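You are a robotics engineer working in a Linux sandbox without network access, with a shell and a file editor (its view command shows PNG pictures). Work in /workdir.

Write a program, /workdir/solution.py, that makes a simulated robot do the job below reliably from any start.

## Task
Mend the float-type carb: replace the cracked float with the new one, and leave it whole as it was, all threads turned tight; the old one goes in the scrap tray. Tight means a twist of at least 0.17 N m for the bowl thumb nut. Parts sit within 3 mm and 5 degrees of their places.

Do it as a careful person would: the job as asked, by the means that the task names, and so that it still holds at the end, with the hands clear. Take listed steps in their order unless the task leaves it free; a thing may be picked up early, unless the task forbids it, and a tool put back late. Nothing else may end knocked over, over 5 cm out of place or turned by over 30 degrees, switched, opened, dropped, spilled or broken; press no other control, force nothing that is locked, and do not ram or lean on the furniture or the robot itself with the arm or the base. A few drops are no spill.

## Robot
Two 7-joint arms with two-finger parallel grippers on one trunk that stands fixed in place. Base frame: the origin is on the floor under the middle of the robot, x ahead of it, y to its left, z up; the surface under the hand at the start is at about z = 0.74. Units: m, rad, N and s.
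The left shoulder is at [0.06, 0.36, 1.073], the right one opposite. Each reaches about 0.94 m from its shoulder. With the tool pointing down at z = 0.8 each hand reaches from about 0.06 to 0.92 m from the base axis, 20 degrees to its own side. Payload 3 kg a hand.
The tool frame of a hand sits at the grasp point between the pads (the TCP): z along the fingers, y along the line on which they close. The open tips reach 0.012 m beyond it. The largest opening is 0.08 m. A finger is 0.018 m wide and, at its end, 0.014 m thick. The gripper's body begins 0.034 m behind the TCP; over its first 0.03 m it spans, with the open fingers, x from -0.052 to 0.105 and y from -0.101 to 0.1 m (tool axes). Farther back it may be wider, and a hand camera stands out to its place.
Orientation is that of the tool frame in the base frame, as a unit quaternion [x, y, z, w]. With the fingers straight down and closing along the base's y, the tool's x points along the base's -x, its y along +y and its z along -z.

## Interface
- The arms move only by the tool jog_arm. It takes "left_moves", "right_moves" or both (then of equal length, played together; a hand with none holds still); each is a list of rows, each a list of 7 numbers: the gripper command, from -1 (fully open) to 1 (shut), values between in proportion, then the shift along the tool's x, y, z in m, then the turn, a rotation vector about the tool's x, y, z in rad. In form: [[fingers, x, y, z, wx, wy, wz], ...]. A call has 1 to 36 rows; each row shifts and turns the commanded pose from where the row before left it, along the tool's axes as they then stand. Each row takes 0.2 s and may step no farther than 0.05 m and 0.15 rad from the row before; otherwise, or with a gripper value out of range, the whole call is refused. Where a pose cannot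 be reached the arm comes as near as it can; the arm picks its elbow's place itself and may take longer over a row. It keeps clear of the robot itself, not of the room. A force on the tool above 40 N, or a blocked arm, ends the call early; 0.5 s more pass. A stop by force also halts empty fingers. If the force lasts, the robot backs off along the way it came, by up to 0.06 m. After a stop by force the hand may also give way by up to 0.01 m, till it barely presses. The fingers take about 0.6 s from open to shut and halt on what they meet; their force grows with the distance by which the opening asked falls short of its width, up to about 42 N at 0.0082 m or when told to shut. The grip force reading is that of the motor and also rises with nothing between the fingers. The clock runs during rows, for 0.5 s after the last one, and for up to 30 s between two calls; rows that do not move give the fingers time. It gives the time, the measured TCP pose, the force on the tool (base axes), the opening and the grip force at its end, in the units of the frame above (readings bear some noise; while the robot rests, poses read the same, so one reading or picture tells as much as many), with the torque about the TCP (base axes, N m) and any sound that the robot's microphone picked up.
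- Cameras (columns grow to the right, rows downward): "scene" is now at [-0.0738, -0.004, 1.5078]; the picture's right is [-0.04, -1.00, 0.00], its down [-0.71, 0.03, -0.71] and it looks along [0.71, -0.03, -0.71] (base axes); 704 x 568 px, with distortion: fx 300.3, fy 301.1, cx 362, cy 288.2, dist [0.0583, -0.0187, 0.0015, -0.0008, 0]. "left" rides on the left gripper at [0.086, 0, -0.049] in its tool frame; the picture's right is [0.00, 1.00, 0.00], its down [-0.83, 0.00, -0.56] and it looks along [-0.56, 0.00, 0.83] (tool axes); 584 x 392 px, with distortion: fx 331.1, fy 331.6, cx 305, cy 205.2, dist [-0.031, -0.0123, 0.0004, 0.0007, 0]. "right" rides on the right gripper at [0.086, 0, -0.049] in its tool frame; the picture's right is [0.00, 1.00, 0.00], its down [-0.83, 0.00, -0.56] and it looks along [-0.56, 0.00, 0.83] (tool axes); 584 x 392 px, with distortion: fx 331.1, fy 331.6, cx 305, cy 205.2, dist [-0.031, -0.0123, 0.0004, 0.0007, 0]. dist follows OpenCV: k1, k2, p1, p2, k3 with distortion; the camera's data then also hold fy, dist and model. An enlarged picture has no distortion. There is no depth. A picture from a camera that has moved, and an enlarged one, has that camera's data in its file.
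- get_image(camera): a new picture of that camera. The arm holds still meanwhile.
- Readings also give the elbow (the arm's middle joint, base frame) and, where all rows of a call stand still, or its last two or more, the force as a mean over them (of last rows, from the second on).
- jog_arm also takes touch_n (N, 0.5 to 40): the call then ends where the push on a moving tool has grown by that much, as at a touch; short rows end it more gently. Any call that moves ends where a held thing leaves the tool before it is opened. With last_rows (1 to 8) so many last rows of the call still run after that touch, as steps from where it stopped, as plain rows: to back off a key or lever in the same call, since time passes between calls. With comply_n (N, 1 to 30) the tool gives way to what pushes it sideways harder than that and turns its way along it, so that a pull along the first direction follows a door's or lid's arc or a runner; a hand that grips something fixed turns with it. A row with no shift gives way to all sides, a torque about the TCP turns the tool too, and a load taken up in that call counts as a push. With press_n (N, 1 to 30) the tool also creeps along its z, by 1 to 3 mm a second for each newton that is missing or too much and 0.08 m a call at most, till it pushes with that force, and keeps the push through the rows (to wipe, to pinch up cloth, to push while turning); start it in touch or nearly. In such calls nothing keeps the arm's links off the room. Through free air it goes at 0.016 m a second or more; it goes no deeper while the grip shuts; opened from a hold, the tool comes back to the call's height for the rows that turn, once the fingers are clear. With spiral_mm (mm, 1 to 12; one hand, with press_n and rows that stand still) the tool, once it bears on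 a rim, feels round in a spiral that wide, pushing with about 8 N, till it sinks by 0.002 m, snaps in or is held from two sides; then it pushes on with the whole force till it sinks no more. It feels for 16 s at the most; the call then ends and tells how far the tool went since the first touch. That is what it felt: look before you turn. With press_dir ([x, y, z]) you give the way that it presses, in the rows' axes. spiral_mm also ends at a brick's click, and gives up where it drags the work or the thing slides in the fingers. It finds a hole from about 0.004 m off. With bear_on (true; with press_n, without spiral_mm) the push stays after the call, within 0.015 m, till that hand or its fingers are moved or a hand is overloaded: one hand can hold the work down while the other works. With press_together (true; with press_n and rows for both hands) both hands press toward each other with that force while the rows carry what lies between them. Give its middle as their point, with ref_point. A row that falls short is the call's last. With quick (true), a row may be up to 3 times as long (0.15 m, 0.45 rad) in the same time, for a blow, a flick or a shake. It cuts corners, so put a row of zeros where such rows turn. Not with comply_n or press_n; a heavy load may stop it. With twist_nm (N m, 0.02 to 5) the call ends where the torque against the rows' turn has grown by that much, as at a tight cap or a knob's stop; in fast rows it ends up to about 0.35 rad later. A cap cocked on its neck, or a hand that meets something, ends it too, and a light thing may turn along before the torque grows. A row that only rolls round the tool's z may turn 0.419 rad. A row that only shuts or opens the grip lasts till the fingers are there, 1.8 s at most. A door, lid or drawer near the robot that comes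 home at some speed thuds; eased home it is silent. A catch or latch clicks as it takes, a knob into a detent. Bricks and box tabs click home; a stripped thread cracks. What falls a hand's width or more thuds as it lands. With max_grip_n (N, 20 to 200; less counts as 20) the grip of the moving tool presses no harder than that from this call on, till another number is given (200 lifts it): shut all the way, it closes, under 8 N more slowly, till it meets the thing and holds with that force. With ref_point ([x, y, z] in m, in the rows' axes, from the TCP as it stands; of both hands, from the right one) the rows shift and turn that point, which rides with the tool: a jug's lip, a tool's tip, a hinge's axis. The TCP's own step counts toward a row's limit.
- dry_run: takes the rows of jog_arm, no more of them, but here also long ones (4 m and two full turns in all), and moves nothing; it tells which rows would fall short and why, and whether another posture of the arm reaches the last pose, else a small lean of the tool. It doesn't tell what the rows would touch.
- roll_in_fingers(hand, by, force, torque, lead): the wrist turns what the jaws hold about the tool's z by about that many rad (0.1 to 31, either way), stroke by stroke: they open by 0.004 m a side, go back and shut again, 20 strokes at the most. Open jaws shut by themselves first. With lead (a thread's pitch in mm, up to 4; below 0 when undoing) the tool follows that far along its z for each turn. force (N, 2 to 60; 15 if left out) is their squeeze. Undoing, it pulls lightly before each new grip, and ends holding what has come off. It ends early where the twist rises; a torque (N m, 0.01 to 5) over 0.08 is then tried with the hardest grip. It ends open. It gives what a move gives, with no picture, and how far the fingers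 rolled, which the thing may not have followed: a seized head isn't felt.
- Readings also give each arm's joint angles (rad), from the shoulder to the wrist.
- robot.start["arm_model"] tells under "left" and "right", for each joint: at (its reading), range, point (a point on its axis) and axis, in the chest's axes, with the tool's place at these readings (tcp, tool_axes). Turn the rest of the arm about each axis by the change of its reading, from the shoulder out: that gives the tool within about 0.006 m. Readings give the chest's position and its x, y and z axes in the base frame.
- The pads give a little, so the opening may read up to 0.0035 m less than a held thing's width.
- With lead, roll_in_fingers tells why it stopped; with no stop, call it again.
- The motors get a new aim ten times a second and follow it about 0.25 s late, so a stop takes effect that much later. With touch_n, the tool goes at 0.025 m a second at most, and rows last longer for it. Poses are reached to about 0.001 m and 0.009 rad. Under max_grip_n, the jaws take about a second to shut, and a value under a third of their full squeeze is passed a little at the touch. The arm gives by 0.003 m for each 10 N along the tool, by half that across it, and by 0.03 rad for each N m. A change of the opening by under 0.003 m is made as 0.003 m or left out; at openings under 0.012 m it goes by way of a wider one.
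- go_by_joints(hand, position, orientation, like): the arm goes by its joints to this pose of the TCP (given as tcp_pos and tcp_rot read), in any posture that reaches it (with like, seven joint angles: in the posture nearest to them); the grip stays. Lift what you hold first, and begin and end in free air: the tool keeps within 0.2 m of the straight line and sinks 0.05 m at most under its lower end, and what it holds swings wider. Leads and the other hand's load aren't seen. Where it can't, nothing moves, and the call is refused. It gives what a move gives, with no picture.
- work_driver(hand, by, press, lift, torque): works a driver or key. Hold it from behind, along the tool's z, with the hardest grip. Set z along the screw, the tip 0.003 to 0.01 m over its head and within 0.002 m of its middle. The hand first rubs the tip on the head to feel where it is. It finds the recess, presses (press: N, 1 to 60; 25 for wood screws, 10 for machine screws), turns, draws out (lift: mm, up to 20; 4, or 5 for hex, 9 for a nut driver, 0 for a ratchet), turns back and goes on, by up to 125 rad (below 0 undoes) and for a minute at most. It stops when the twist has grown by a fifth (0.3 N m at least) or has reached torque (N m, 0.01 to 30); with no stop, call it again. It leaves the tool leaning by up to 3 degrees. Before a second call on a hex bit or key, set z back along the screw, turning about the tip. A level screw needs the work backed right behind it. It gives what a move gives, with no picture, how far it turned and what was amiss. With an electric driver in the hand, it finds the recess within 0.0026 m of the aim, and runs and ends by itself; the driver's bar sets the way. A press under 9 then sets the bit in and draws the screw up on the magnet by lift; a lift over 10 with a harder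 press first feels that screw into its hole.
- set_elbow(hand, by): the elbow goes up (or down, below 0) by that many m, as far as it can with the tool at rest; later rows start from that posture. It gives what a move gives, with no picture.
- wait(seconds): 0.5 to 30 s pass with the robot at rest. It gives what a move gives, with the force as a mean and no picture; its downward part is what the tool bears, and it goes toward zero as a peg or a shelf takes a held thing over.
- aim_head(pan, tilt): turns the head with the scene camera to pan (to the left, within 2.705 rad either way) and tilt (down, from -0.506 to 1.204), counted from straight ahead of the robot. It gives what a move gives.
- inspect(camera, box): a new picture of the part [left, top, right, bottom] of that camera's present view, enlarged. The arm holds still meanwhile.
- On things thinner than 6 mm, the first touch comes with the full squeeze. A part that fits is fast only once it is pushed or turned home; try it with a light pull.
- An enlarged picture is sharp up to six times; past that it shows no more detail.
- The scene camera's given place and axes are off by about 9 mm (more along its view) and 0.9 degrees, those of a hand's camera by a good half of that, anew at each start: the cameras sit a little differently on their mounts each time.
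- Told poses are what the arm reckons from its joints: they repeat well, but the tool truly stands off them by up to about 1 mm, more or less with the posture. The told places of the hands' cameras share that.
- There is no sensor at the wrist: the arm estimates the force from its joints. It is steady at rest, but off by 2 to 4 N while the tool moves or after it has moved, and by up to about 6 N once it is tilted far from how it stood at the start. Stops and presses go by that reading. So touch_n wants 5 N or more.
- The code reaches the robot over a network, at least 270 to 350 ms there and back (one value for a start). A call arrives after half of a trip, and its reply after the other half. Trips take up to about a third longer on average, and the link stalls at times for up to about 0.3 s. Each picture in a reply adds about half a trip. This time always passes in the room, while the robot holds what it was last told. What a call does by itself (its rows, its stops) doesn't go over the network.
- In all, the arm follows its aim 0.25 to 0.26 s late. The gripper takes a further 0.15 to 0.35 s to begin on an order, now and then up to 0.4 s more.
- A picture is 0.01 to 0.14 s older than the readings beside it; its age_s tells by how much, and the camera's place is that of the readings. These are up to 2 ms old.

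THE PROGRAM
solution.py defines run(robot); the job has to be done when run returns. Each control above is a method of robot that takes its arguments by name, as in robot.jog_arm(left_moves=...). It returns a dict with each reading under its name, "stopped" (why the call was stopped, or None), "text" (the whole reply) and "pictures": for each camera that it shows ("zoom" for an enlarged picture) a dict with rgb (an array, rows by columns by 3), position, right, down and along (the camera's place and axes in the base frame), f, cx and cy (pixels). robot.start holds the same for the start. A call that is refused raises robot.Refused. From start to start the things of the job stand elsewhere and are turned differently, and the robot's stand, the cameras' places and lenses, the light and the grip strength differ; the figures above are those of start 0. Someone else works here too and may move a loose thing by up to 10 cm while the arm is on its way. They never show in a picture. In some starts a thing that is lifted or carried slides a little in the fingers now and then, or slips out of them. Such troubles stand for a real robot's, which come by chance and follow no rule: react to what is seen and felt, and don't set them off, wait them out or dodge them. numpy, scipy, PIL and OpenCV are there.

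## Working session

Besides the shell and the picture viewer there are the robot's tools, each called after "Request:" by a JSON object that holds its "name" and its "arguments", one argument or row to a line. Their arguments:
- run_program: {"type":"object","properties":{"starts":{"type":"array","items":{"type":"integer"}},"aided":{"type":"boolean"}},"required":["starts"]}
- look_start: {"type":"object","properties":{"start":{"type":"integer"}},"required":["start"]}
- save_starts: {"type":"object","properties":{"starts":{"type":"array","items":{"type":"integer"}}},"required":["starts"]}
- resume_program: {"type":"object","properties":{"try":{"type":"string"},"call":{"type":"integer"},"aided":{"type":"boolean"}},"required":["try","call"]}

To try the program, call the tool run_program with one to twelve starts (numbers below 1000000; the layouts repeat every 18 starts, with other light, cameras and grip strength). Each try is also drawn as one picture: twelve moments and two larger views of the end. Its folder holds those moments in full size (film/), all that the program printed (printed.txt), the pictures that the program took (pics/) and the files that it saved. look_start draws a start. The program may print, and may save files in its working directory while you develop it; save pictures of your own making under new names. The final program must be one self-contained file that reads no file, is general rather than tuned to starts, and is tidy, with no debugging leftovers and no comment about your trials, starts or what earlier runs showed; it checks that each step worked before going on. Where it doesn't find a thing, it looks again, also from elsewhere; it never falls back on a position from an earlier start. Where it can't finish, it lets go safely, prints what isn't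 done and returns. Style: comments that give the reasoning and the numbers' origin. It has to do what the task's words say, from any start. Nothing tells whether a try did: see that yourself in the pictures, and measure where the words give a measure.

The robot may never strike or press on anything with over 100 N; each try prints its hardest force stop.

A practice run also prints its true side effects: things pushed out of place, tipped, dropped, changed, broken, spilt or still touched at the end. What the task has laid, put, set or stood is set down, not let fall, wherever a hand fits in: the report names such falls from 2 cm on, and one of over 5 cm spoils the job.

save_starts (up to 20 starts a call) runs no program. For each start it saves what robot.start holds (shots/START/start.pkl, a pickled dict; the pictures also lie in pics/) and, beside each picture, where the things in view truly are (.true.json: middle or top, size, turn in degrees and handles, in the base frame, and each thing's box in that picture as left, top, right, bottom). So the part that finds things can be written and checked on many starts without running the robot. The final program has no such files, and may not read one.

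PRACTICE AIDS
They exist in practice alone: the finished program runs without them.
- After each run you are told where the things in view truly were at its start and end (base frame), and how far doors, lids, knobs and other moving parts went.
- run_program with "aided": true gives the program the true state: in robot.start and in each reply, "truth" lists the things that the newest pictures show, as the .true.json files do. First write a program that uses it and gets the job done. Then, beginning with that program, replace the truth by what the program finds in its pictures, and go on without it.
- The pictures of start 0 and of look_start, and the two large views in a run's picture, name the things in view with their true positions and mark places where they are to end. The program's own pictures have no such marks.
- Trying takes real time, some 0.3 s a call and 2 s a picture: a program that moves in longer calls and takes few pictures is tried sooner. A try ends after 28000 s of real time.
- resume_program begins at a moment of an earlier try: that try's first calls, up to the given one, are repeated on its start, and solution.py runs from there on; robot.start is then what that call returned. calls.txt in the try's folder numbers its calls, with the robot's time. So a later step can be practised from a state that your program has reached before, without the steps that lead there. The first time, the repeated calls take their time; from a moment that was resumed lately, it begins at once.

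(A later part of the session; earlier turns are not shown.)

Request:
{"name": "run_program", "arguments": {
  "starts": [113,114,115,116,117,118,119,120,121,122,123,124],
  "aided": true
}}

```text
start 113: the program ran to its end; ended at 676 s after 332 calls; force stops 0; side effects: none; picture: runs/034_start113/film.png
truly, at the start (base frame, m): new float middle [0.74, 0.115, 0.749], turned -72.0 degrees; float bowl middle [0.67, -0.1, 0.817], turned -90.0 degrees; fiber washer middle [0.67, -0.1, 0.838], turned -90.0 degrees; bowl thumb nut middle [0.67, -0.1, 0.847], turned -90.0 degrees; scrap tray top [0.709, -0.216, 0.744], turned -76.0 degrees; push rod middle [0.773, 0.171, 0.801], turned -90.0 degrees; push rod middle [0.774, 0.221, 0.801], turned -90.0 degrees; head nut middle [0.59, 0.23, 0.748], turned -90.0 degrees; rocker arm middle [0.685, 0.195, 0.746], turned -90.0 degrees; head nut middle [0.59, 0.28, 0.748], turned -90.0 degrees; rocker arm middle [0.685, 0.25, 0.746], turned -90.0 degrees; scrap tray middle [0.709, -0.216, 0.754], turned -76.0 degrees; rocker nut middle [0.65, 0.315, 0.749], turned -90.0 degrees; push rod stand middle [0.775, 0.195, 0.758], turned -90.0 degrees; head nut middle [0.59, 0.33, 0.748], turned -90.0 degrees; blue valve spring middle [0.71, 0.315, 0.752], turned -90.0 degrees
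truly, at the end (base frame, m): new float middle [0.67, -0.1, 0.811], turned -90.0 degrees; float bowl middle [0.67, -0.1, 0.817], turned -90.0 degrees; fiber washer middle [0.671, -0.1, 0.838], turned -90.0 degrees; bowl thumb nut middle [0.67, -0.1, 0.847], turned -54.0 degrees; cracked float middle [0.707, -0.214, 0.753], turned -33.0 degrees; scrap tray top [0.709, -0.216, 0.744], turned -76.0 degrees; head nut middle [0.59, 0.38, 0.748], turned -90.0 degrees; head nut middle [0.59, 0.33, 0.748], turned -90.0 degrees; rocker nut middle [0.65, 0.37, 0.749], turned -90.0 degrees; head nut middle [0.59, 0.28, 0.748], turned -90.0 degrees; rocker nut middle [0.65, 0.315, 0.749], turned -90.0 degrees; head nut middle [0.59, 0.23, 0.748], turned -90.0 degrees; blue valve spring middle [0.71, 0.37, 0.752], turned -90.0 degrees
The new float is in, the thumb nut is tight and the cracked float lies in the scrap tray.
t 676.1 calls 332

start 114: the program ran to its end; ended at 703 s after 340 calls; force stops 0; side effects: none; picture: runs/034_start114/film.png
truly, at the start (base frame, m): new float middle [0.608, 0.034, 0.749], turned 30.0 degrees; float bowl middle [0.72, 0.05, 0.817], turned -90.0 degrees; fiber washer middle [0.72, 0.05, 0.838], turned -90.0 degrees; bowl thumb nut middle [0.72, 0.05, 0.847], turned -90.0 degrees; scrap tray top [0.733, -0.093, 0.744], turned -123.0 degrees; push rod middle [0.823, 0.321, 0.801], turned -90.0 degrees; push rod middle [0.824, 0.371, 0.801], turned -90.0 degrees; head nut middle [0.64, 0.38, 0.748], turned -90.0 degrees; rocker arm middle [0.735, 0.345, 0.746], turned -90.0 degrees; washer peg middle [0.79, 0.133, 0.754], turned -84.0 degrees; head nut middle [0.64, 0.43, 0.748], turned -90.0 degrees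; rocker arm middle [0.735, 0.4, 0.746], turned -90.0 degrees; push rod stand middle [0.825, 0.345, 0.758], turned -90.0 degrees; rocker nut middle [0.7, 0.465, 0.749], turned -90.0 degrees; head nut middle [0.64, 0.48, 0.748], turned -90.0 degrees; blue valve spring middle [0.76, 0.465, 0.752], turned -90.0 degrees
truly, at the end (base frame, m): float bowl middle [0.721, 0.05, 0.817], turned -90.0 degrees; fiber washer middle [0.721, 0.05, 0.838], turned -132.0 degrees; bowl thumb nut middle [0.72, 0.05, 0.847], turned -44.0 degrees; cracked float middle [0.732, -0.092, 0.753], turned -79.0 degrees; scrap tray top [0.733, -0.093, 0.744], turned -123.0 degrees; head nut middle [0.64, 0.48, 0.748], turned -90.0 degrees; head nut middle [0.64, 0.43, 0.748], turned -90.0 degrees; head nut middle [0.64, 0.53, 0.748], turned -90.0 degrees; head nut middle [0.64, 0.38, 0.748], turned -90.0 degrees; rocker nut middle [0.7, 0.52, 0.749], turned -90.0 degrees
The new float is in, the thumb nut is tight and the cracked float lies in the scrap tray.
t 702.9 calls 340

start 115: the program ran to its end; ended at 627 s after 312 calls; force stops 0; side effects: none; picture: runs/034_start115/film.png
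truly, at the start (base frame, m): new float middle [0.489, 0.056, 0.749], turned 130.0 degrees; float bowl middle [0.67, -0.05, 0.817], turned -90.0 degrees; fiber washer middle [0.67, -0.05, 0.838], turned -90.0 degrees; bowl thumb nut middle [0.67, -0.05, 0.847], turned -90.0 degrees; scrap tray top [0.628, -0.277, 0.744], turned -116.0 degrees; push rod middle [0.773, 0.221, 0.801], turned -90.0 degrees; push rod middle [0.774, 0.271, 0.801], turned -90.0 degrees; head nut middle [0.59, 0.28, 0.748], turned -90.0 degrees; scrap tray middle [0.628, -0.277, 0.754], turned -116.0 degrees; rocker arm middle [0.685, 0.245, 0.746], turned -90.0 degrees; head nut middle [0.59, 0.33, 0.748], turned -90.0 degrees; washer peg middle [0.691, 0.141, 0.754], turned -74.0 degrees; rocker arm middle [0.685, 0.3, 0.746], turned -90.0 degrees; rocker nut middle [0.65, 0.365, 0.749], turned -90.0 degrees; push rod stand middle [0.775, 0.245, 0.758], turned -90.0 degrees; head nut middle [0.59, 0.38, 0.748], turned -90.0 degrees
truly, at the end (base frame, m): float bowl middle [0.67, -0.05, 0.817], turned -90.0 degrees; fiber washer middle [0.671, -0.05, 0.838], turned -90.0 degrees; bowl thumb nut middle [0.67, -0.05, 0.847], turned 8.0 degrees; cracked float middle [0.627, -0.274, 0.753], turned -72.0 degrees; scrap tray top [0.628, -0.277, 0.744], turned -116.0 degrees; head nut middle [0.59, 0.43, 0.748], turned -90.0 degrees; head nut middle [0.59, 0.38, 0.748], turned -90.0 degrees; head nut middle [0.59, 0.33, 0.748], turned -90.0 degrees; rocker nut middle [0.65, 0.42, 0.749], turned -90.0 degrees; rocker nut middle [0.65, 0.365, 0.749], turned -90.0 degrees; head nut middle [0.59, 0.28, 0.748], turned -90.0 degrees; scrap tray middle [0.628, -0.277, 0.754], turned -116.0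 degrees; blue valve spring middle [0.71, 0.42, 0.752], turned -90.0 degrees; blue valve spring middle [0.71, 0.365, 0.752], turned -90.0 degrees
DROP 237 thumb nut [ 0.54  -0.081  0.899] [ 0.562 -0.076  0.9  ]
The thumb nut slipped out of the fingers.
The new float is in, the thumb nut is tight and the cracked float lies in the scrap tray.
t 627.0 calls 312

start 116: the program ran to its end; ended at 675 s after 339 calls; force stops 0; side effects: none; picture: runs/034_start116/film.png
truly, at the start (base frame, m): new float middle [0.681, 0.205, 0.749], turned -74.0 degrees; float bowl middle [0.67, 0.0, 0.817], turned -90.0 degrees; fiber washer middle [0.67, 0.0, 0.838], turned -90.0 degrees; bowl thumb nut middle [0.67, 0.0, 0.847], turned -90.0 degrees; scrap tray top [0.671, -0.195, 0.744], turned -96.0 degrees; push rod middle [0.773, 0.271, 0.801], turned -90.0 degrees; head nut middle [0.59, 0.33, 0.748], turned -90.0 degrees; washer peg middle [0.669, 0.091, 0.754], turned -103.0 degrees; scrap tray middle [0.671, -0.195, 0.754], turned -96.0 degrees; rocker arm middle [0.685, 0.295, 0.746], turned -90.0 degrees; push rod middle [0.774, 0.321, 0.801], turned -90.0 degrees; head nut middle [0.59, 0.38, 0.748], turned -90.0 degrees; rocker arm middle [0.685, 0.35, 0.746], turned -90.0 degrees; push rod stand middle [0.775, 0.295, 0.758], turned -90.0 degrees; rocker nut middle [0.65, 0.415, 0.749], turned -90.0 degrees; head nut middle [0.59, 0.43, 0.748], turned -90.0 degrees
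truly, at the end (base frame, m): new float middle [0.669, 0.0, 0.811], turned -91.0 degrees; float bowl middle [0.67, 0.0, 0.817], turned -90.0 degrees; fiber washer middle [0.67, 0.0, 0.838], turned -90.0 degrees; bowl thumb nut middle [0.67, 0.0, 0.847], turned -49.0 degrees; cracked float middle [0.67, -0.194, 0.753], turned -142.0 degrees; scrap tray top [0.671, -0.195, 0.744], turned -96.0 degrees; head nut middle [0.59, 0.48, 0.748], turned -90.0 degrees; head nut middle [0.59, 0.43, 0.748], turned -90.0 degrees; head nut middle [0.59, 0.38, 0.748], turned -90.0 degrees; head nut middle [0.59, 0.33, 0.748], turned -90.0 degrees; rocker nut middle [0.65, 0.47, 0.749], turned -90.0 degrees; rocker nut middle [0.65, 0.415, 0.749], turned -90.0 degrees; blue valve spring middle [0.71, 0.47, 0.752], turned -90.0 degrees; blue valve spring middle [0.71, 0.415, 0.752], turned -90.0 degrees; rocker arm middle [0.685, 0.35, 0.746], turned -90.0 degrees
The new float is in, the thumb nut is tight and the cracked float lies in the scrap tray.
t 674.4 calls 339

start 117: the program ran to its end; ended at 624 s after 304 calls; force stops 0; side effects: none; picture: runs/034_start117/film.png
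truly, at the start (base frame, m): new float middle [0.665, 0.086, 0.749], turned -70.0 degrees; float bowl middle [0.77, 0.0, 0.817], turned -90.0 degrees; fiber washer middle [0.77, 0.0, 0.838], turned -90.0 degrees; bowl thumb nut middle [0.77, 0.0, 0.847], turned -90.0 degrees; scrap tray top [0.699, -0.177, 0.744], turned -119.0 degrees; scrap tray middle [0.699, -0.177, 0.754], turned -119.0 degrees; head nut middle [0.69, 0.33, 0.748], turned -90.0 degrees; head nut middle [0.69, 0.38, 0.748], turned -90.0 degrees; washer peg middle [0.754, 0.186, 0.754], turned -127.0 degrees; head nut middle [0.69, 0.43, 0.748], turned -90.0 degrees; rocker arm middle [0.785, 0.295, 0.746], turned -90.0 degrees; rocker nut middle [0.75, 0.415, 0.749], turned -90.0 degrees; head nut middle [0.69, 0.48, 0.748], turned -90.0 degrees; rocker arm middle [0.785, 0.35, 0.746], turned -90.0 degrees
truly, at the end (base frame, m): new float middle [0.77, 0.0, 0.811], turned -90.0 degrees; float bowl middle [0.77, -0.001, 0.817], turned -95.0 degrees; fiber washer middle [0.77, 0.0, 0.838], turned -89.0 degrees; bowl thumb nut middle [0.77, 0.0, 0.847], turned -32.0 degrees; cracked float middle [0.697, -0.174, 0.753], turned -73.0 degrees; scrap tray top [0.699, -0.177, 0.744], turned -119.0 degrees; head nut middle [0.69, 0.48, 0.748], turned -90.0 degrees; head nut middle [0.69, 0.43, 0.748], turned -90.0 degrees; head nut middle [0.69, 0.38, 0.748], turned -90.0 degrees; head nut middle [0.69, 0.33, 0.748], turned -90.0 degrees
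The new float is in, the thumb nut is tight and the cracked float lies in the scrap tray.
t 623.7 calls 304

start 118: the program ran to its end; ended at 611 s after 296 calls; force stops 0; side effects: none; picture: runs/034_start118/film.png
truly, at the start (base frame, m): new float middle [0.549, 0.151, 0.749], turned 35.0 degrees; float bowl middle [0.67, 0.05, 0.817], turned -90.0 degrees; fiber washer middle [0.67, 0.05, 0.838], turned -90.0 degrees; bowl thumb nut middle [0.67, 0.05, 0.847], turned -90.0 degrees; scrap tray top [0.604, -0.067, 0.744], turned -104.0 degrees; head nut middle [0.59, 0.38, 0.748], turned -90.0 degrees; push rod middle [0.773, 0.321, 0.801], turned -90.0 degrees; push rod middle [0.774, 0.371, 0.801], turned -90.0 degrees; head nut middle [0.59, 0.43, 0.748], turned -90.0 degrees; rocker arm middle [0.685, 0.345, 0.746], turned -90.0 degrees; rocker arm middle [0.685, 0.4, 0.746], turned -90.0 degrees; rocker nut middle [0.65, 0.465, 0.749], turned -90.0 degrees; washer peg middle [0.656, 0.148, 0.754], turned -58.0 degrees; head nut middle [0.59, 0.48, 0.748], turned -90.0 degrees; push rod stand middle [0.775, 0.345, 0.758], turned -90.0 degrees; blue valve spring middle [0.71, 0.465, 0.752], turned -90.0 degrees
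truly, at the end (base frame, m): new float middle [0.67, 0.05, 0.811], turned -90.0 degrees; float bowl middle [0.67, 0.05, 0.817], turned -90.0 degrees; fiber washer middle [0.67, 0.05, 0.838], turned -90.0 degrees; bowl thumb nut middle [0.67, 0.05, 0.847], turned -35.0 degrees; cracked float middle [0.603, -0.064, 0.753], turned -147.0 degrees; scrap tray top [0.604, -0.067, 0.744], turned -104.0 degrees; head nut middle [0.59, 0.48, 0.748], turned -90.0 degrees; head nut middle [0.59, 0.43, 0.748], turned -90.0 degrees; head nut middle [0.59, 0.53, 0.748], turned -90.0 degrees; head nut middle [0.59, 0.38, 0.748], turned -90.0 degrees; rocker nut middle [0.65, 0.465, 0.749], turned -90.0 degrees; rocker nut middle [0.65, 0.52, 0.749], turned -90.0 degrees; rocker arm middle [0.685, 0.4, 0.746], turned -90.0 degrees; blue valve spring middle [0.71, 0.465, 0.752], turned -90.0 degrees; blue valve spring middle [0.71, 0.52, 0.752], turned -90.0 degrees; rocker arm middle [0.685, 0.345, 0.746], turned -90.0 degrees
The new float is in, the thumb nut is tight and the cracked float lies in the scrap tray.
t 611.0 calls 296

start 119: the program ran to its end; ended at 682 s after 340 calls; force stops 0; side effects: none; picture: runs/034_start119/film.png
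truly, at the start (base frame, m): new float middle [0.612, 0.065, 0.749], turned -114.0 degrees; float bowl middle [0.72, 0.1, 0.817], turned -90.0 degrees; fiber washer middle [0.72, 0.1, 0.838], turned -90.0 degrees; bowl thumb nut middle [0.72, 0.1, 0.847], turned -90.0 degrees; scrap tray top [0.743, -0.102, 0.744], turned -120.0 degrees; head nut middle [0.64, 0.43, 0.748], turned -90.0 degrees; scrap tray middle [0.743, -0.102, 0.754], turned -120.0 degrees; head nut middle [0.64, 0.48, 0.748], turned -90.0 degrees; push rod middle [0.823, 0.371, 0.801], turned -90.0 degrees; rocker arm middle [0.735, 0.395, 0.746], turned -90.0 degrees; head nut middle [0.64, 0.53, 0.748], turned -90.0 degrees; push rod middle [0.824, 0.421, 0.801], turned -90.0 degrees; rocker nut middle [0.7, 0.515, 0.749], turned -90.0 degrees; rocker arm middle [0.735, 0.45, 0.746], turned -90.0 degrees; washer peg middle [0.705, 0.2, 0.754], turned -59.0 degrees; head nut middle [0.64, 0.58, 0.748], turned -90.0 degrees
truly, at the end (base frame, m): float bowl middle [0.721, 0.1, 0.817], turned -122.0 degrees; fiber washer middle [0.72, 0.099, 0.838], turned -91.0 degrees; bowl thumb nut middle [0.72, 0.1, 0.847], turned -48.0 degrees; cracked float middle [0.711, -0.104, 0.753], turned -128.0 degrees; scrap tray top [0.743, -0.102, 0.744], turned -120.0 degrees; head nut middle [0.64, 0.48, 0.748], turned -90.0 degrees; head nut middle [0.64, 0.43, 0.748], turned -90.0 degrees; head nut middle [0.64, 0.53, 0.748], turned -90.0 degrees; head nut middle [0.64, 0.58, 0.748], turned -90.0 degrees; rocker nut middle [0.7, 0.515, 0.749], turned -90.0 degrees; rocker nut middle [0.7, 0.57, 0.749], turned -90.0 degrees
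DROP 135 cracked float [ 0.574 -0.014  0.901] [ 0.573 -0.014  0.824]
The cracked float slipped out of the fingers.
DROP 180 cracked float [ 0.572 -0.013  0.9  ] [ 0.718 -0.101  0.921]
The cracked float slipped out of the fingers.
The new float is in, the thumb nut is tight and the cracked float lies in the scrap tray.
t 681.5 calls 340

start 120: the program ran to its end; ended at 615 s after 294 calls; force stops 0; side effects: none; picture: runs/034_start120/film.png
truly, at the start (base frame, m): new float middle [0.603, 0.186, 0.749], turned 14.0 degrees; float bowl middle [0.67, 0.0, 0.817], turned -90.0 degrees; fiber washer middle [0.67, 0.0, 0.838], turned -90.0 degrees; bowl thumb nut middle [0.67, 0.0, 0.847], turned -90.0 degrees; scrap tray top [0.664, -0.238, 0.744], turned -76.0 degrees; scrap tray middle [0.664, -0.238, 0.754], turned -76.0 degrees; push rod middle [0.773, 0.271, 0.801], turned -90.0 degrees; head nut middle [0.59, 0.33, 0.748], turned -90.0 degrees; washer peg middle [0.611, 0.111, 0.754], turned -102.0 degrees; push rod middle [0.774, 0.321, 0.801], turned -90.0 degrees; rocker arm middle [0.685, 0.295, 0.746], turned -90.0 degrees; head nut middle [0.59, 0.38, 0.748], turned -90.0 degrees; rocker arm middle [0.685, 0.35, 0.746], turned -90.0 degrees; push rod stand middle [0.775, 0.295, 0.758], turned -90.0 degrees; rocker nut middle [0.65, 0.415, 0.749], turned -90.0 degrees; head nut middle [0.59, 0.43, 0.748], turned -90.0 degrees
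truly, at the end (base frame, m): new float middle [0.67, 0.0, 0.811], turned -90.0 degrees; float bowl middle [0.67, 0.0, 0.817], turned -80.0 degrees; fiber washer middle [0.67, 0.0, 0.838], turned -90.0 degrees; bowl thumb nut middle [0.67, 0.0, 0.847], turned -49.0 degrees; cracked float middle [0.661, -0.239, 0.753], turned -33.0 degrees; scrap tray top [0.664, -0.238, 0.744], turned -76.0 degrees; head nut middle [0.59, 0.48, 0.748], turned -90.0 degrees; head nut middle [0.59, 0.43, 0.748], turned -90.0 degrees; head nut middle [0.59, 0.38, 0.748], turned -90.0 degrees; head nut middle [0.59, 0.33, 0.748], turned -90.0 degrees; rocker nut middle [0.65, 0.47, 0.749], turned -90.0 degrees; rocker nut middle [0.65, 0.415, 0.749], turned -90.0 degrees; blue valve spring middle [0.71, 0.47, 0.752], turned -90.0 degrees; blue valve spring middle [0.71, 0.415, 0.752], turned -90.0 degrees; rocker arm middle [0.685, 0.35, 0.746], turned -90.0 degrees
The new float is in, the thumb nut is tight and the cracked float lies in the scrap tray.
t 615.0 calls 294

start 121: the program ran to its end; ended at 646 s after 322 calls; force stops 0; side effects: none; picture: runs/034_start121/film.png
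truly, at the start (base frame, m): new float middle [0.643, 0.101, 0.749], turned 76.0 degrees; float bowl middle [0.72, 0.1, 0.817], turned -90.0 degrees; fiber washer middle [0.72, 0.1, 0.838], turned -90.0 degrees; bowl thumb nut middle [0.72, 0.1, 0.847], turned -90.0 degrees; scrap tray top [0.658, -0.036, 0.744], turned -65.0 degrees; scrap tray middle [0.658, -0.036, 0.754], turned -65.0 degrees; washer peg middle [0.673, 0.265, 0.754], turned -54.0 degrees; head nut middle [0.64, 0.43, 0.748], turned -90.0 degrees; push rod middle [0.823, 0.371, 0.801], turned -90.0 degrees; rocker arm middle [0.735, 0.395, 0.746], turned -90.0 degrees; head nut middle [0.64, 0.48, 0.748], turned -90.0 degrees; push rod middle [0.824, 0.421, 0.801], turned -90.0 degrees; rocker arm middle [0.735, 0.45, 0.746], turned -90.0 degrees; push rod stand middle [0.825, 0.395, 0.758], turned -90.0 degrees; head nut middle [0.64, 0.53, 0.748], turned -90.0 degrees; rocker nut middle [0.7, 0.515, 0.749], turned -90.0 degrees
truly, at the end (base frame, m): float bowl middle [0.72, 0.101, 0.817], turned -109.0 degrees; fiber washer middle [0.72, 0.099, 0.838], turned -55.0 degrees; bowl thumb nut middle [0.72, 0.1, 0.847], turned -20.0 degrees; cracked float middle [0.656, -0.033, 0.753], turned -110.0 degrees; scrap tray top [0.658, -0.036, 0.744], turned -65.0 degrees; head nut middle [0.64, 0.48, 0.748], turned -90.0 degrees; head nut middle [0.64, 0.43, 0.748], turned -90.0 degrees; head nut middle [0.64, 0.53, 0.748], turned -90.0 degrees; head nut middle [0.64, 0.58, 0.748], turned -90.0 degrees; rocker nut middle [0.7, 0.515, 0.749], turned -90.0 degrees; rocker nut middle [0.7, 0.57, 0.749], turned -90.0 degrees
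The new float is in, the thumb nut is tight and the cracked float lies in the scrap tray.
t 645.8 calls 322

start 122: the program ran to its end; ended at 767 s after 405 calls; force stops 0; side effects: none; picture: runs/034_start122/film.png
truly, at the start (base frame, m): new float middle [0.709, 0.176, 0.749], turned -85.0 degrees; float bowl middle [0.67, -0.05, 0.817], turned -90.0 degrees; fiber washer middle [0.67, -0.05, 0.838], turned -90.0 degrees; bowl thumb nut middle [0.67, -0.05, 0.847], turned -90.0 degrees; scrap tray top [0.619, -0.274, 0.744], turned -89.0 degrees; push rod middle [0.773, 0.221, 0.801], turned -90.0 degrees; push rod middle [0.774, 0.271, 0.801], turned -90.0 degrees; head nut middle [0.59, 0.28, 0.748], turned -90.0 degrees; rocker arm middle [0.685, 0.245, 0.746], turned -90.0 degrees; rocker arm middle [0.685, 0.3, 0.746], turned -90.0 degrees; head nut middle [0.59, 0.33, 0.748], turned -90.0 degrees; rocker nut middle [0.65, 0.365, 0.749], turned -90.0 degrees; push rod stand middle [0.775, 0.245, 0.758], turned -90.0 degrees; blue valve spring middle [0.71, 0.365, 0.752], turned -90.0 degrees; head nut middle [0.59, 0.38, 0.748], turned -90.0 degrees; soccer ball middle [0.878, 0.334, 0.842], turned -97.0 degrees
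truly, at the end (base frame, m): new float middle [0.67, -0.05, 0.811], turned -90.0 degrees; float bowl middle [0.671, -0.049, 0.817], turned -91.0 degrees; fiber washer middle [0.67, -0.05, 0.838], turned -133.0 degrees; bowl thumb nut middle [0.67, -0.05, 0.847], turned -66.0 degrees; cracked float middle [0.616, -0.273, 0.753], turned -44.0 degrees; scrap tray top [0.619, -0.274, 0.744], turned -89.0 degrees; head nut middle [0.59, 0.43, 0.748], turned -90.0 degrees; head nut middle [0.59, 0.38, 0.748], turned -90.0 degrees; head nut middle [0.59, 0.33, 0.748], turned -90.0 degrees; rocker nut middle [0.65, 0.42, 0.749], turned -90.0 degrees; rocker nut middle [0.65, 0.365, 0.749], turned -90.0 degrees; head nut middle [0.59, 0.28, 0.748], turned -90.0 degrees; scrap tray middle [0.619, -0.274, 0.754], turned -89.0 degrees; blue valve spring middle [0.71, 0.42, 0.752], turned -90.0 degrees; blue valve spring middle [0.71, 0.365, 0.752], turned -90.0 degrees
DROP 87 thumb nut [ 0.671 -0.05   0.9  ] [ 0.562 -0.052  0.9  ]
The thumb nut slipped out of the fingers.
DROP 218 float bowl [0.533 0.023 0.77 ] [0.532 0.023 0.9  ]
The float bowl slipped out of the fingers.
The new float is in, the thumb nut is tight and the cracked float lies in the scrap tray.
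t 767.1 calls 405

start 123: the program ran to its end; ended at 608 s after 302 calls; force stops 0; side effects: none; picture: runs/034_start123/film.png
truly, at the start (base frame, m): new float middle [0.544, 0.015, 0.749], turned -25.0 degrees; float bowl middle [0.67, 0.0, 0.817], turned -90.0 degrees; fiber washer middle [0.67, 0.0, 0.838], turned -90.0 degrees; bowl thumb nut middle [0.67, 0.0, 0.847], turned -90.0 degrees; scrap tray top [0.705, -0.159, 0.744], turned -76.0 degrees; push rod middle [0.773, 0.271, 0.801], turned -90.0 degrees; push rod middle [0.774, 0.321, 0.801], turned -90.0 degrees; rocker arm middle [0.685, 0.295, 0.746], turned -90.0 degrees; head nut middle [0.59, 0.33, 0.748], turned -90.0 degrees; push rod stand middle [0.775, 0.295, 0.758], turned -90.0 degrees; scrap tray middle [0.705, -0.159, 0.754], turned -76.0 degrees; rocker arm middle [0.685, 0.35, 0.746], turned -90.0 degrees; soccer ball middle [0.882, 0.366, 0.842], turned -100.0 degrees; washer peg middle [0.741, 0.075, 0.754], turned -91.0 degrees; head nut middle [0.59, 0.38, 0.748], turned -90.0 degrees; rocker nut middle [0.65, 0.415, 0.749], turned -90.0 degrees
truly, at the end (base frame, m): new float middle [0.67, -0.001, 0.811], turned -90.0 degrees; float bowl middle [0.671, 0.0, 0.817], turned -90.0 degrees; fiber washer middle [0.671, 0.0, 0.838], turned -90.0 degrees; bowl thumb nut middle [0.67, 0.0, 0.847], turned -39.0 degrees; cracked float middle [0.702, -0.159, 0.753], turned -32.0 degrees; scrap tray top [0.705, -0.159, 0.744], turned -76.0 degrees; head nut middle [0.59, 0.48, 0.748], turned -90.0 degrees; head nut middle [0.59, 0.43, 0.748], turned -90.0 degrees; head nut middle [0.59, 0.38, 0.748], turned -90.0 degrees; head nut middle [0.59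, 0.33, 0.748], turned -90.0 degrees; rocker nut middle [0.65, 0.47, 0.749], turned -90.0 degrees; rocker nut middle [0.65, 0.415, 0.749], turned -90.0 degrees; blue valve spring middle [0.71, 0.47, 0.752], turned -90.0 degrees; blue valve spring middle [0.71, 0.415, 0.752], turned -90.0 degrees; rocker arm middle [0.685, 0.35, 0.746], turned -90.0 degrees
The new float is in, the thumb nut is tight and the cracked float lies in the scrap tray.
t 607.5 calls 302

start 124: the program ran to its end; ended at 715 s after 353 calls; force stops 0; side effects: none; picture: runs/034_start124/film.png
truly, at the start (base frame, m): new float middle [0.57, 0.175, 0.749], turned 123.0 degrees; float bowl middle [0.72, 0.05, 0.817], turned -90.0 degrees; fiber washer middle [0.72, 0.05, 0.838], turned -90.0 degrees; bowl thumb nut middle [0.72, 0.05, 0.847], turned -90.0 degrees; scrap tray top [0.746, -0.14, 0.744], turned -102.0 degrees; scrap tray middle [0.746, -0.14, 0.754], turned -102.0 degrees; head nut middle [0.64, 0.38, 0.748], turned -90.0 degrees; head nut middle [0.64, 0.43, 0.748], turned -90.0 degrees; rocker arm middle [0.735, 0.345, 0.746], turned -90.0 degrees; head nut middle [0.64, 0.48, 0.748], turned -90.0 degrees; carburetor leaflet middle [0.941, -0.081, 0.873], turned -90.0 degrees
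truly, at the end (base frame, m): float bowl middle [0.72, 0.05, 0.817], turned -80.0 degrees; fiber washer middle [0.72, 0.05, 0.838], turned -90.0 degrees; bowl thumb nut middle [0.72, 0.05, 0.847], turned -41.0 degrees; cracked float middle [0.744, -0.137, 0.753], turned -148.0 degrees; scrap tray top [0.746, -0.14, 0.744], turned -102.0 degrees; head nut middle [0.64, 0.48, 0.748], turned -90.0 degrees; head nut middle [0.64, 0.43, 0.748], turned -90.0 degrees; head nut middle [0.64, 0.53, 0.748], turned -90.0 degrees; head nut middle [0.64, 0.38, 0.748], turned -90.0 degrees; rocker nut middle [0.7, 0.465, 0.749], turned -90.0 degrees; rocker nut middle [0.7, 0.52, 0.749], turned -90.0 degrees
The new float is in, the thumb nut is tight and the cracked float lies in the scrap tray.
t 714.6 calls 353
```

```bash
cd /workdir; python dev/sm.py 034; grep -h "unwind\|rake\|choose_grasp.*None" runs/034*/log.txt | head; for r in runs/034*; do awk '{for(i=1;i<=NF;i++) if($i=="j"){v=$(i+1); if(v<0)v=-v; if(v>m)m=v}} END{printf "%s ", m}' $r/log.txt; done
```

```text
start113 calibrate2 park4 take5  rolls 0.017 | float:z0.802 y-90 bowl:z0.798 washer:z0.836 nut:z0.84
start114 calibrate2 park4 take5 spiral1 rolls 2.81 0.035 | float:z0.802 y-90 bowl:z0.798 washer:z0.836 nut:z0.84
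start115 take5 put_on5 feel_for_key1  rolls 0.367 | float:z0.802 y-89 bowl:z0.798 washer:z0.836 nut:z0.84
    drop 237 thumb nut  [ 0.5395 -0.0809 0.8993] [ 0.5618 -0.076 0.8999] -> ([0.554, -0.079, 0.747], 0)
start116 calibrate2 park4 take5  rolls 0.0 | float:z0.802 y-91 bowl:z0.798 washer:z0.836 nut:z0.84
start117   rolls 1.99 0.035 | float:z0.802 y-90 bowl:z0.798 washer:z0.836 nut:z0.84
start118   rolls 0.035 | float:z0.802 y-90 bowl:z0.798 washer:z0.836 nut:z0.84
start119 calibrate2 park4 take6  rolls 0.017 | float:z0.802 y-90 bowl:z0.798 washer:z0.836 nut:z0.84
    drop 135 cracked float  [ 0.5743 -0.0135 0.9007] [ 0.5732 -0.0143 0.8245] -> ([0.573, -0.012, 0.749], 0)
    drop 180 cracked float  [ 0.5725 -0.013 0.8998] [ 0.7182 -0.1013 0.9206] -> ([0.711, -0.104, 0.753], 0)
start120   rolls 0.035 | float:z0.802 y-90 bowl:z0.798 washer:z0.836 nut:z0.84
start121 park4 take6 spiral1 rolls 0.035 | float:z0.802 y-90 bowl:z0.798 washer:z0.836 nut:z0.84
start122 calibrate2 park6 take9 put_on5  rolls 0.035 | float:z0.802 y-90 bowl:z0.798 washer:z0.836 nut:z0.84
    drop 87 thumb nut  [ 0.6711 -0.0502 0.9003] [ 0.5617 -0.0519 0.9001] -> ([0.602, -0.08, 0.747], 180)
    drop 218 float bowl  [0.5328 0.0227 0.7704] [0.5318 0.023 0.8995] -> ([0.53, 0.008, 0.759], 0)
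start123 take5  rolls 0.209 | float:z0.802 y-90 bowl:z0.798 washer:z0.836 nut:z0.84
start124 calibrate2 park4 take5  rolls 0.733 0.035 | float:z0.802 y-90 bowl:z0.798 washer:z0.836 nut:z0.84
0.8 0.8 0.9 0.7 0.7 0.7 0.7 0.8 1.1 2.4 0.7 0.7 
```

Request:
{"name": "run_program", "arguments": {
  "starts": [125,126,127,128,129,130],
  "aided": true
}}

```text
start 125: the program ran to its end; ended at 612 s after 303 calls; force stops 0; side effects: none; picture: runs/035_start125/film.png
truly, at the start (base frame, m): new float middle [0.646, -0.01, 0.749], turned -156.0 degrees; float bowl middle [0.72, -0.05, 0.817], turned -90.0 degrees; fiber washer middle [0.72, -0.05, 0.838], turned -90.0 degrees; bowl thumb nut middle [0.72, -0.05, 0.847], turned -90.0 degrees; scrap tray top [0.762, -0.282, 0.744], turned -102.0 degrees; head nut middle [0.64, 0.28, 0.748], turned -90.0 degrees; head nut middle [0.64, 0.33, 0.748], turned -90.0 degrees; scrap tray middle [0.762, -0.282, 0.754], turned -102.0 degrees; head nut middle [0.64, 0.38, 0.748], turned -90.0 degrees; rocker arm middle [0.735, 0.245, 0.746], turned -90.0 degrees; push rod middle [0.823, 0.221, 0.801], turned -90.0 degrees; rocker nut middle [0.7, 0.365, 0.749], turned -90.0 degrees; push rod middle [0.824, 0.271, 0.801], turned -90.0 degrees; rocker arm middle [0.735, 0.3, 0.746], turned -90.0 degrees; head nut middle [0.64, 0.43, 0.748], turned -90.0 degrees; rocker nut middle [0.7, 0.42, 0.749], turned -90.0 degrees
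truly, at the end (base frame, m): new float middle [0.719, -0.05, 0.811], turned -91.0 degrees; float bowl middle [0.72, -0.05, 0.817], turned -90.0 degrees; fiber washer middle [0.72, -0.05, 0.838], turned -90.0 degrees; bowl thumb nut middle [0.72, -0.05, 0.847], turned -64.0 degrees; cracked float middle [0.76, -0.279, 0.753], turned -55.0 degrees; scrap tray top [0.762, -0.282, 0.744], turned -102.0 degrees; head nut middle [0.64, 0.43, 0.748], turned -90.0 degrees; head nut middle [0.64, 0.38, 0.748], turned -90.0 degrees; head nut middle [0.64, 0.33, 0.748], turned -90.0 degrees; rocker nut middle [0.7, 0.42, 0.749], turned -90.0 degrees; head nut middle [0.64, 0.28, 0.748], turned -90.0 degrees; rocker nut middle [0.7, 0.365, 0.749], turned -90.0 degrees
The new float is in, the thumb nut is tight and the cracked float lies in the scrap tray.
t 611.3 calls 303

start 126: the program ran to its end; ended at 608 s after 303 calls; force stops 0; side effects: none; picture: runs/035_start126/film.png
truly, at the start (base frame, m): new float middle [0.747, 0.033, 0.749], turned 102.0 degrees; float bowl middle [0.67, 0.05, 0.817], turned -90.0 degrees; fiber washer middle [0.67, 0.05, 0.838], turned -90.0 degrees; bowl thumb nut middle [0.67, 0.05, 0.847], turned -90.0 degrees; scrap tray top [0.594, -0.153, 0.744], turned -114.0 degrees; scrap tray middle [0.594, -0.153, 0.754], turned -114.0 degrees; head nut middle [0.59, 0.38, 0.748], turned -90.0 degrees; head nut middle [0.59, 0.43, 0.748], turned -90.0 degrees; push rod middle [0.773, 0.321, 0.801], turned -90.0 degrees; rocker arm middle [0.685, 0.345, 0.746], turned -90.0 degrees; push rod middle [0.774, 0.371, 0.801], turned -90.0 degrees; rocker arm middle [0.685, 0.4, 0.746], turned -90.0 degrees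; head nut middle [0.59, 0.48, 0.748], turned -90.0 degrees; rocker nut middle [0.65, 0.465, 0.749], turned -90.0 degrees; washer peg middle [0.756, 0.215, 0.754], turned -69.0 degrees
truly, at the end (base frame, m): new float middle [0.67, 0.05, 0.811], turned -90.0 degrees; float bowl middle [0.67, 0.05, 0.817], turned -90.0 degrees; fiber washer middle [0.671, 0.05, 0.838], turned -90.0 degrees; bowl thumb nut middle [0.67, 0.05, 0.847], turned -33.0 degrees; cracked float middle [0.593, -0.151, 0.753], turned -67.0 degrees; scrap tray top [0.594, -0.153, 0.744], turned -114.0 degrees; head nut middle [0.59, 0.48, 0.748], turned -90.0 degrees; head nut middle [0.59, 0.43, 0.748], turned -90.0 degrees; head nut middle [0.59, 0.53, 0.748], turned -90.0 degrees; head nut middle [0.59, 0.38, 0.748], turned -90.0 degrees; rocker nut middle [0.65, 0.465, 0.749], turned -90.0 degrees; rocker nut middle [0.65, 0.52, 0.749], turned -90.0 degrees; rocker arm middle [0.685, 0.4, 0.746], turned -90.0 degrees; blue valve spring middle [0.71, 0.465, 0.752], turned -90.0 degrees; blue valve spring middle [0.71, 0.52, 0.752], turned -90.0 degrees; rocker arm middle [0.685, 0.345, 0.746], turned -90.0 degrees
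The new float is in, the thumb nut is tight and the cracked float lies in the scrap tray.
t 607.9 calls 303

start 127: the program ran to its end; ended at 604 s after 301 calls; force stops 0; side effects: none; picture: runs/035_start127/film.png
truly, at the start (base frame, m): new float middle [0.672, -0.096, 0.749], turned 111.0 degrees; float bowl middle [0.67, 0.0, 0.817], turned -90.0 degrees; fiber washer middle [0.67, 0.0, 0.838], turned -90.0 degrees; bowl thumb nut middle [0.67, 0.0, 0.847], turned -90.0 degrees; scrap tray top [0.564, -0.109, 0.744], turned -80.0 degrees; scrap tray middle [0.564, -0.109, 0.754], turned -80.0 degrees; washer peg middle [0.681, 0.177, 0.754], turned -116.0 degrees; head nut middle [0.59, 0.33, 0.748], turned -90.0 degrees; push rod middle [0.773, 0.271, 0.801], turned -90.0 degrees; rocker arm middle [0.685, 0.295, 0.746], turned -90.0 degrees; head nut middle [0.59, 0.38, 0.748], turned -90.0 degrees; push rod middle [0.774, 0.321, 0.801], turned -90.0 degrees; rocker arm middle [0.685, 0.35, 0.746], turned -90.0 degrees; head nut middle [0.59, 0.43, 0.748], turned -90.0 degrees; rocker nut middle [0.65, 0.415, 0.749], turned -90.0 degrees; push rod stand middle [0.775, 0.295, 0.758], turned -90.0 degrees
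truly, at the end (base frame, m): new float middle [0.67, 0.0, 0.811], turned -90.0 degrees; float bowl middle [0.67, 0.0, 0.817], turned -80.0 degrees; fiber washer middle [0.67, 0.0, 0.838], turned -79.0 degrees; bowl thumb nut middle [0.67, 0.0, 0.847], turned -44.0 degrees; cracked float middle [0.562, -0.107, 0.753], turned -124.0 degrees; scrap tray top [0.564, -0.109, 0.744], turned -80.0 degrees; head nut middle [0.59, 0.48, 0.748], turned -90.0 degrees; head nut middle [0.59, 0.43, 0.748], turned -90.0 degrees; head nut middle [0.59, 0.38, 0.748], turned -90.0 degrees; head nut middle [0.59, 0.33, 0.748], turned -90.0 degrees; rocker nut middle [0.65, 0.47, 0.749], turned -90.0 degrees; rocker nut middle [0.65, 0.415, 0.749], turned -90.0 degrees; blue valve spring middle [0.71, 0.47, 0.752], turned -90.0 degrees; blue valve spring middle [0.71, 0.415, 0.752], turned -90.0 degrees; rocker arm middle [0.685, 0.35, 0.746], turned -90.0 degrees
The new float is in, the thumb nut is tight and the cracked float lies in the scrap tray.
t 603.5 calls 301

start 128: the program ran to its end; ended at 610 s after 291 calls; force stops 0; side effects: none; picture: runs/035_start128/film.png
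truly, at the start (base frame, m): new float middle [0.626, -0.032, 0.749], turned 176.0 degrees; float bowl middle [0.72, 0.0, 0.817], turned -90.0 degrees; fiber washer middle [0.72, 0.0, 0.838], turned -90.0 degrees; bowl thumb nut middle [0.72, 0.0, 0.847], turned -90.0 degrees; scrap tray top [0.718, -0.182, 0.744], turned -84.0 degrees; scrap tray middle [0.718, -0.182, 0.754], turned -84.0 degrees; head nut middle [0.64, 0.33, 0.748], turned -90.0 degrees; push rod middle [0.823, 0.271, 0.801], turned -90.0 degrees; rocker arm middle [0.735, 0.295, 0.746], turned -90.0 degrees; head nut middle [0.64, 0.38, 0.748], turned -90.0 degrees; washer peg middle [0.789, 0.117, 0.754], turned -74.0 degrees
truly, at the end (base frame, m): new float middle [0.72, 0.0, 0.811], turned -89.0 degrees; float bowl middle [0.719, 0.0, 0.817], turned -105.0 degrees; fiber washer middle [0.72, 0.0, 0.838], turned -90.0 degrees; bowl thumb nut middle [0.72, 0.0, 0.847], turned -48.0 degrees; cracked float middle [0.716, -0.18, 0.753], turned -38.0 degrees; scrap tray top [0.718, -0.182, 0.744], turned -84.0 degrees; head nut middle [0.64, 0.48, 0.748], turned -90.0 degrees; head nut middle [0.64, 0.43, 0.748], turned -90.0 degrees; head nut middle [0.64, 0.38, 0.748], turned -90.0 degrees; head nut middle [0.64, 0.33, 0.748], turned -90.0 degrees; rocker nut middle [0.7, 0.47, 0.749], turned -90.0 degrees; rocker nut middle [0.7, 0.415, 0.749], turned -90.0 degrees
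The new float is in, the thumb nut is tight and the cracked float lies in the scrap tray.
t 609.7 calls 291

start 129: the program ran to its end; ended at 705 s after 354 calls; force stops 0; side effects: none; picture: runs/035_start129/film.png
truly, at the start (base frame, m): new float middle [0.676, -0.009, 0.749], turned -5.0 degrees; float bowl middle [0.77, 0.0, 0.817], turned -90.0 degrees; fiber washer middle [0.77, 0.0, 0.838], turned -90.0 degrees; bowl thumb nut middle [0.77, 0.0, 0.847], turned -90.0 degrees; scrap tray top [0.778, -0.173, 0.744], turned -74.0 degrees; head nut middle [0.69, 0.33, 0.748], turned -90.0 degrees; head nut middle [0.69, 0.38, 0.748], turned -90.0 degrees; rocker arm middle [0.785, 0.295, 0.746], turned -90.0 degrees; washer peg middle [0.823, 0.176, 0.754], turned -58.0 degrees; push rod middle [0.873, 0.271, 0.801], turned -90.0 degrees; rocker arm middle [0.785, 0.35, 0.746], turned -90.0 degrees; head nut middle [0.69, 0.43, 0.748], turned -90.0 degrees; push rod middle [0.874, 0.32, 0.801], turned -90.0 degrees; rocker nut middle [0.75, 0.415, 0.749], turned -90.0 degrees; push rod stand middle [0.875, 0.295, 0.758], turned -90.0 degrees; head nut middle [0.69, 0.48, 0.748], turned -90.0 degrees
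truly, at the end (base frame, m): float bowl middle [0.77, -0.001, 0.817], turned -90.0 degrees; fiber washer middle [0.77, -0.001, 0.838], turned -91.0 degrees; bowl thumb nut middle [0.77, 0.0, 0.847], turned -61.0 degrees; cracked float middle [0.776, -0.173, 0.753], turned -117.0 degrees; scrap tray top [0.778, -0.173, 0.744], turned -74.0 degrees; head nut middle [0.69, 0.48, 0.748], turned -90.0 degrees; head nut middle [0.69, 0.43, 0.748], turned -90.0 degrees; head nut middle [0.69, 0.38, 0.748], turned -90.0 degrees; head nut middle [0.69, 0.33, 0.748], turned -90.0 degrees
The new float is in, the thumb nut is tight and the cracked float lies in the scrap tray.
t 704.6 calls 354

start 130: the program ran to its end; ended at 821 s after 419 calls; force stops 0; side effects: none; picture: runs/035_start130/film.png
truly, at the start (base frame, m): new float middle [0.748, 0.096, 0.749], turned -28.0 degrees; float bowl middle [0.67, 0.0, 0.817], turned -90.0 degrees; fiber washer middle [0.67, 0.0, 0.838], turned -90.0 degrees; bowl thumb nut middle [0.67, 0.0, 0.847], turned -90.0 degrees; scrap tray top [0.658, -0.136, 0.744], turned -124.0 degrees; scrap tray middle [0.658, -0.136, 0.754], turned -124.0 degrees; push rod middle [0.773, 0.271, 0.801], turned -90.0 degrees; head nut middle [0.59, 0.33, 0.748], turned -90.0 degrees; washer peg middle [0.671, 0.202, 0.754], turned -106.0 degrees; push rod middle [0.774, 0.321, 0.801], turned -90.0 degrees; rocker arm middle [0.685, 0.295, 0.746], turned -90.0 degrees; head nut middle [0.59, 0.38, 0.748], turned -90.0 degrees; rocker arm middle [0.685, 0.35, 0.746], turned -90.0 degrees; push rod stand middle [0.775, 0.295, 0.758], turned -90.0 degrees; rocker nut middle [0.65, 0.415, 0.749], turned -90.0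 degrees; head nut middle [0.59, 0.43, 0.748], turned -90.0 degrees
truly, at the end (base frame, m): float bowl middle [0.67, 0.0, 0.817], turned -90.0 degrees; fiber washer middle [0.67, 0.0, 0.838], turned -84.0 degrees; bowl thumb nut middle [0.67, 0.0, 0.847], turned -1.0 degrees; cracked float middle [0.659, -0.135, 0.753], turned 13.0 degrees; scrap tray top [0.658, -0.136, 0.744], turned -124.0 degrees; head nut middle [0.59, 0.48, 0.748], turned -90.0 degrees; head nut middle [0.59, 0.43, 0.748], turned -90.0 degrees; head nut middle [0.59, 0.38, 0.748], turned -90.0 degrees; head nut middle [0.59, 0.33, 0.748], turned -90.0 degrees; rocker nut middle [0.65, 0.47, 0.749], turned -90.0 degrees; rocker nut middle [0.65, 0.415, 0.749], turned -90.0 degrees; blue valve spring middle [0.71, 0.47, 0.752], turned -90.0 degrees; blue valve spring middle [0.71, 0.415, 0.752], turned -90.0 degrees; rocker arm middle [0.685, 0.35, 0.746], turned -90.0 degrees
DROP 87 thumb nut [ 0.67 -0.    0.9 ] [0.668 0.    0.9  ]
The thumb nut slipped out of the fingers.
The new float is in, the thumb nut is tight and the cracked float lies in the scrap tray.
t 820.9 calls 419
```

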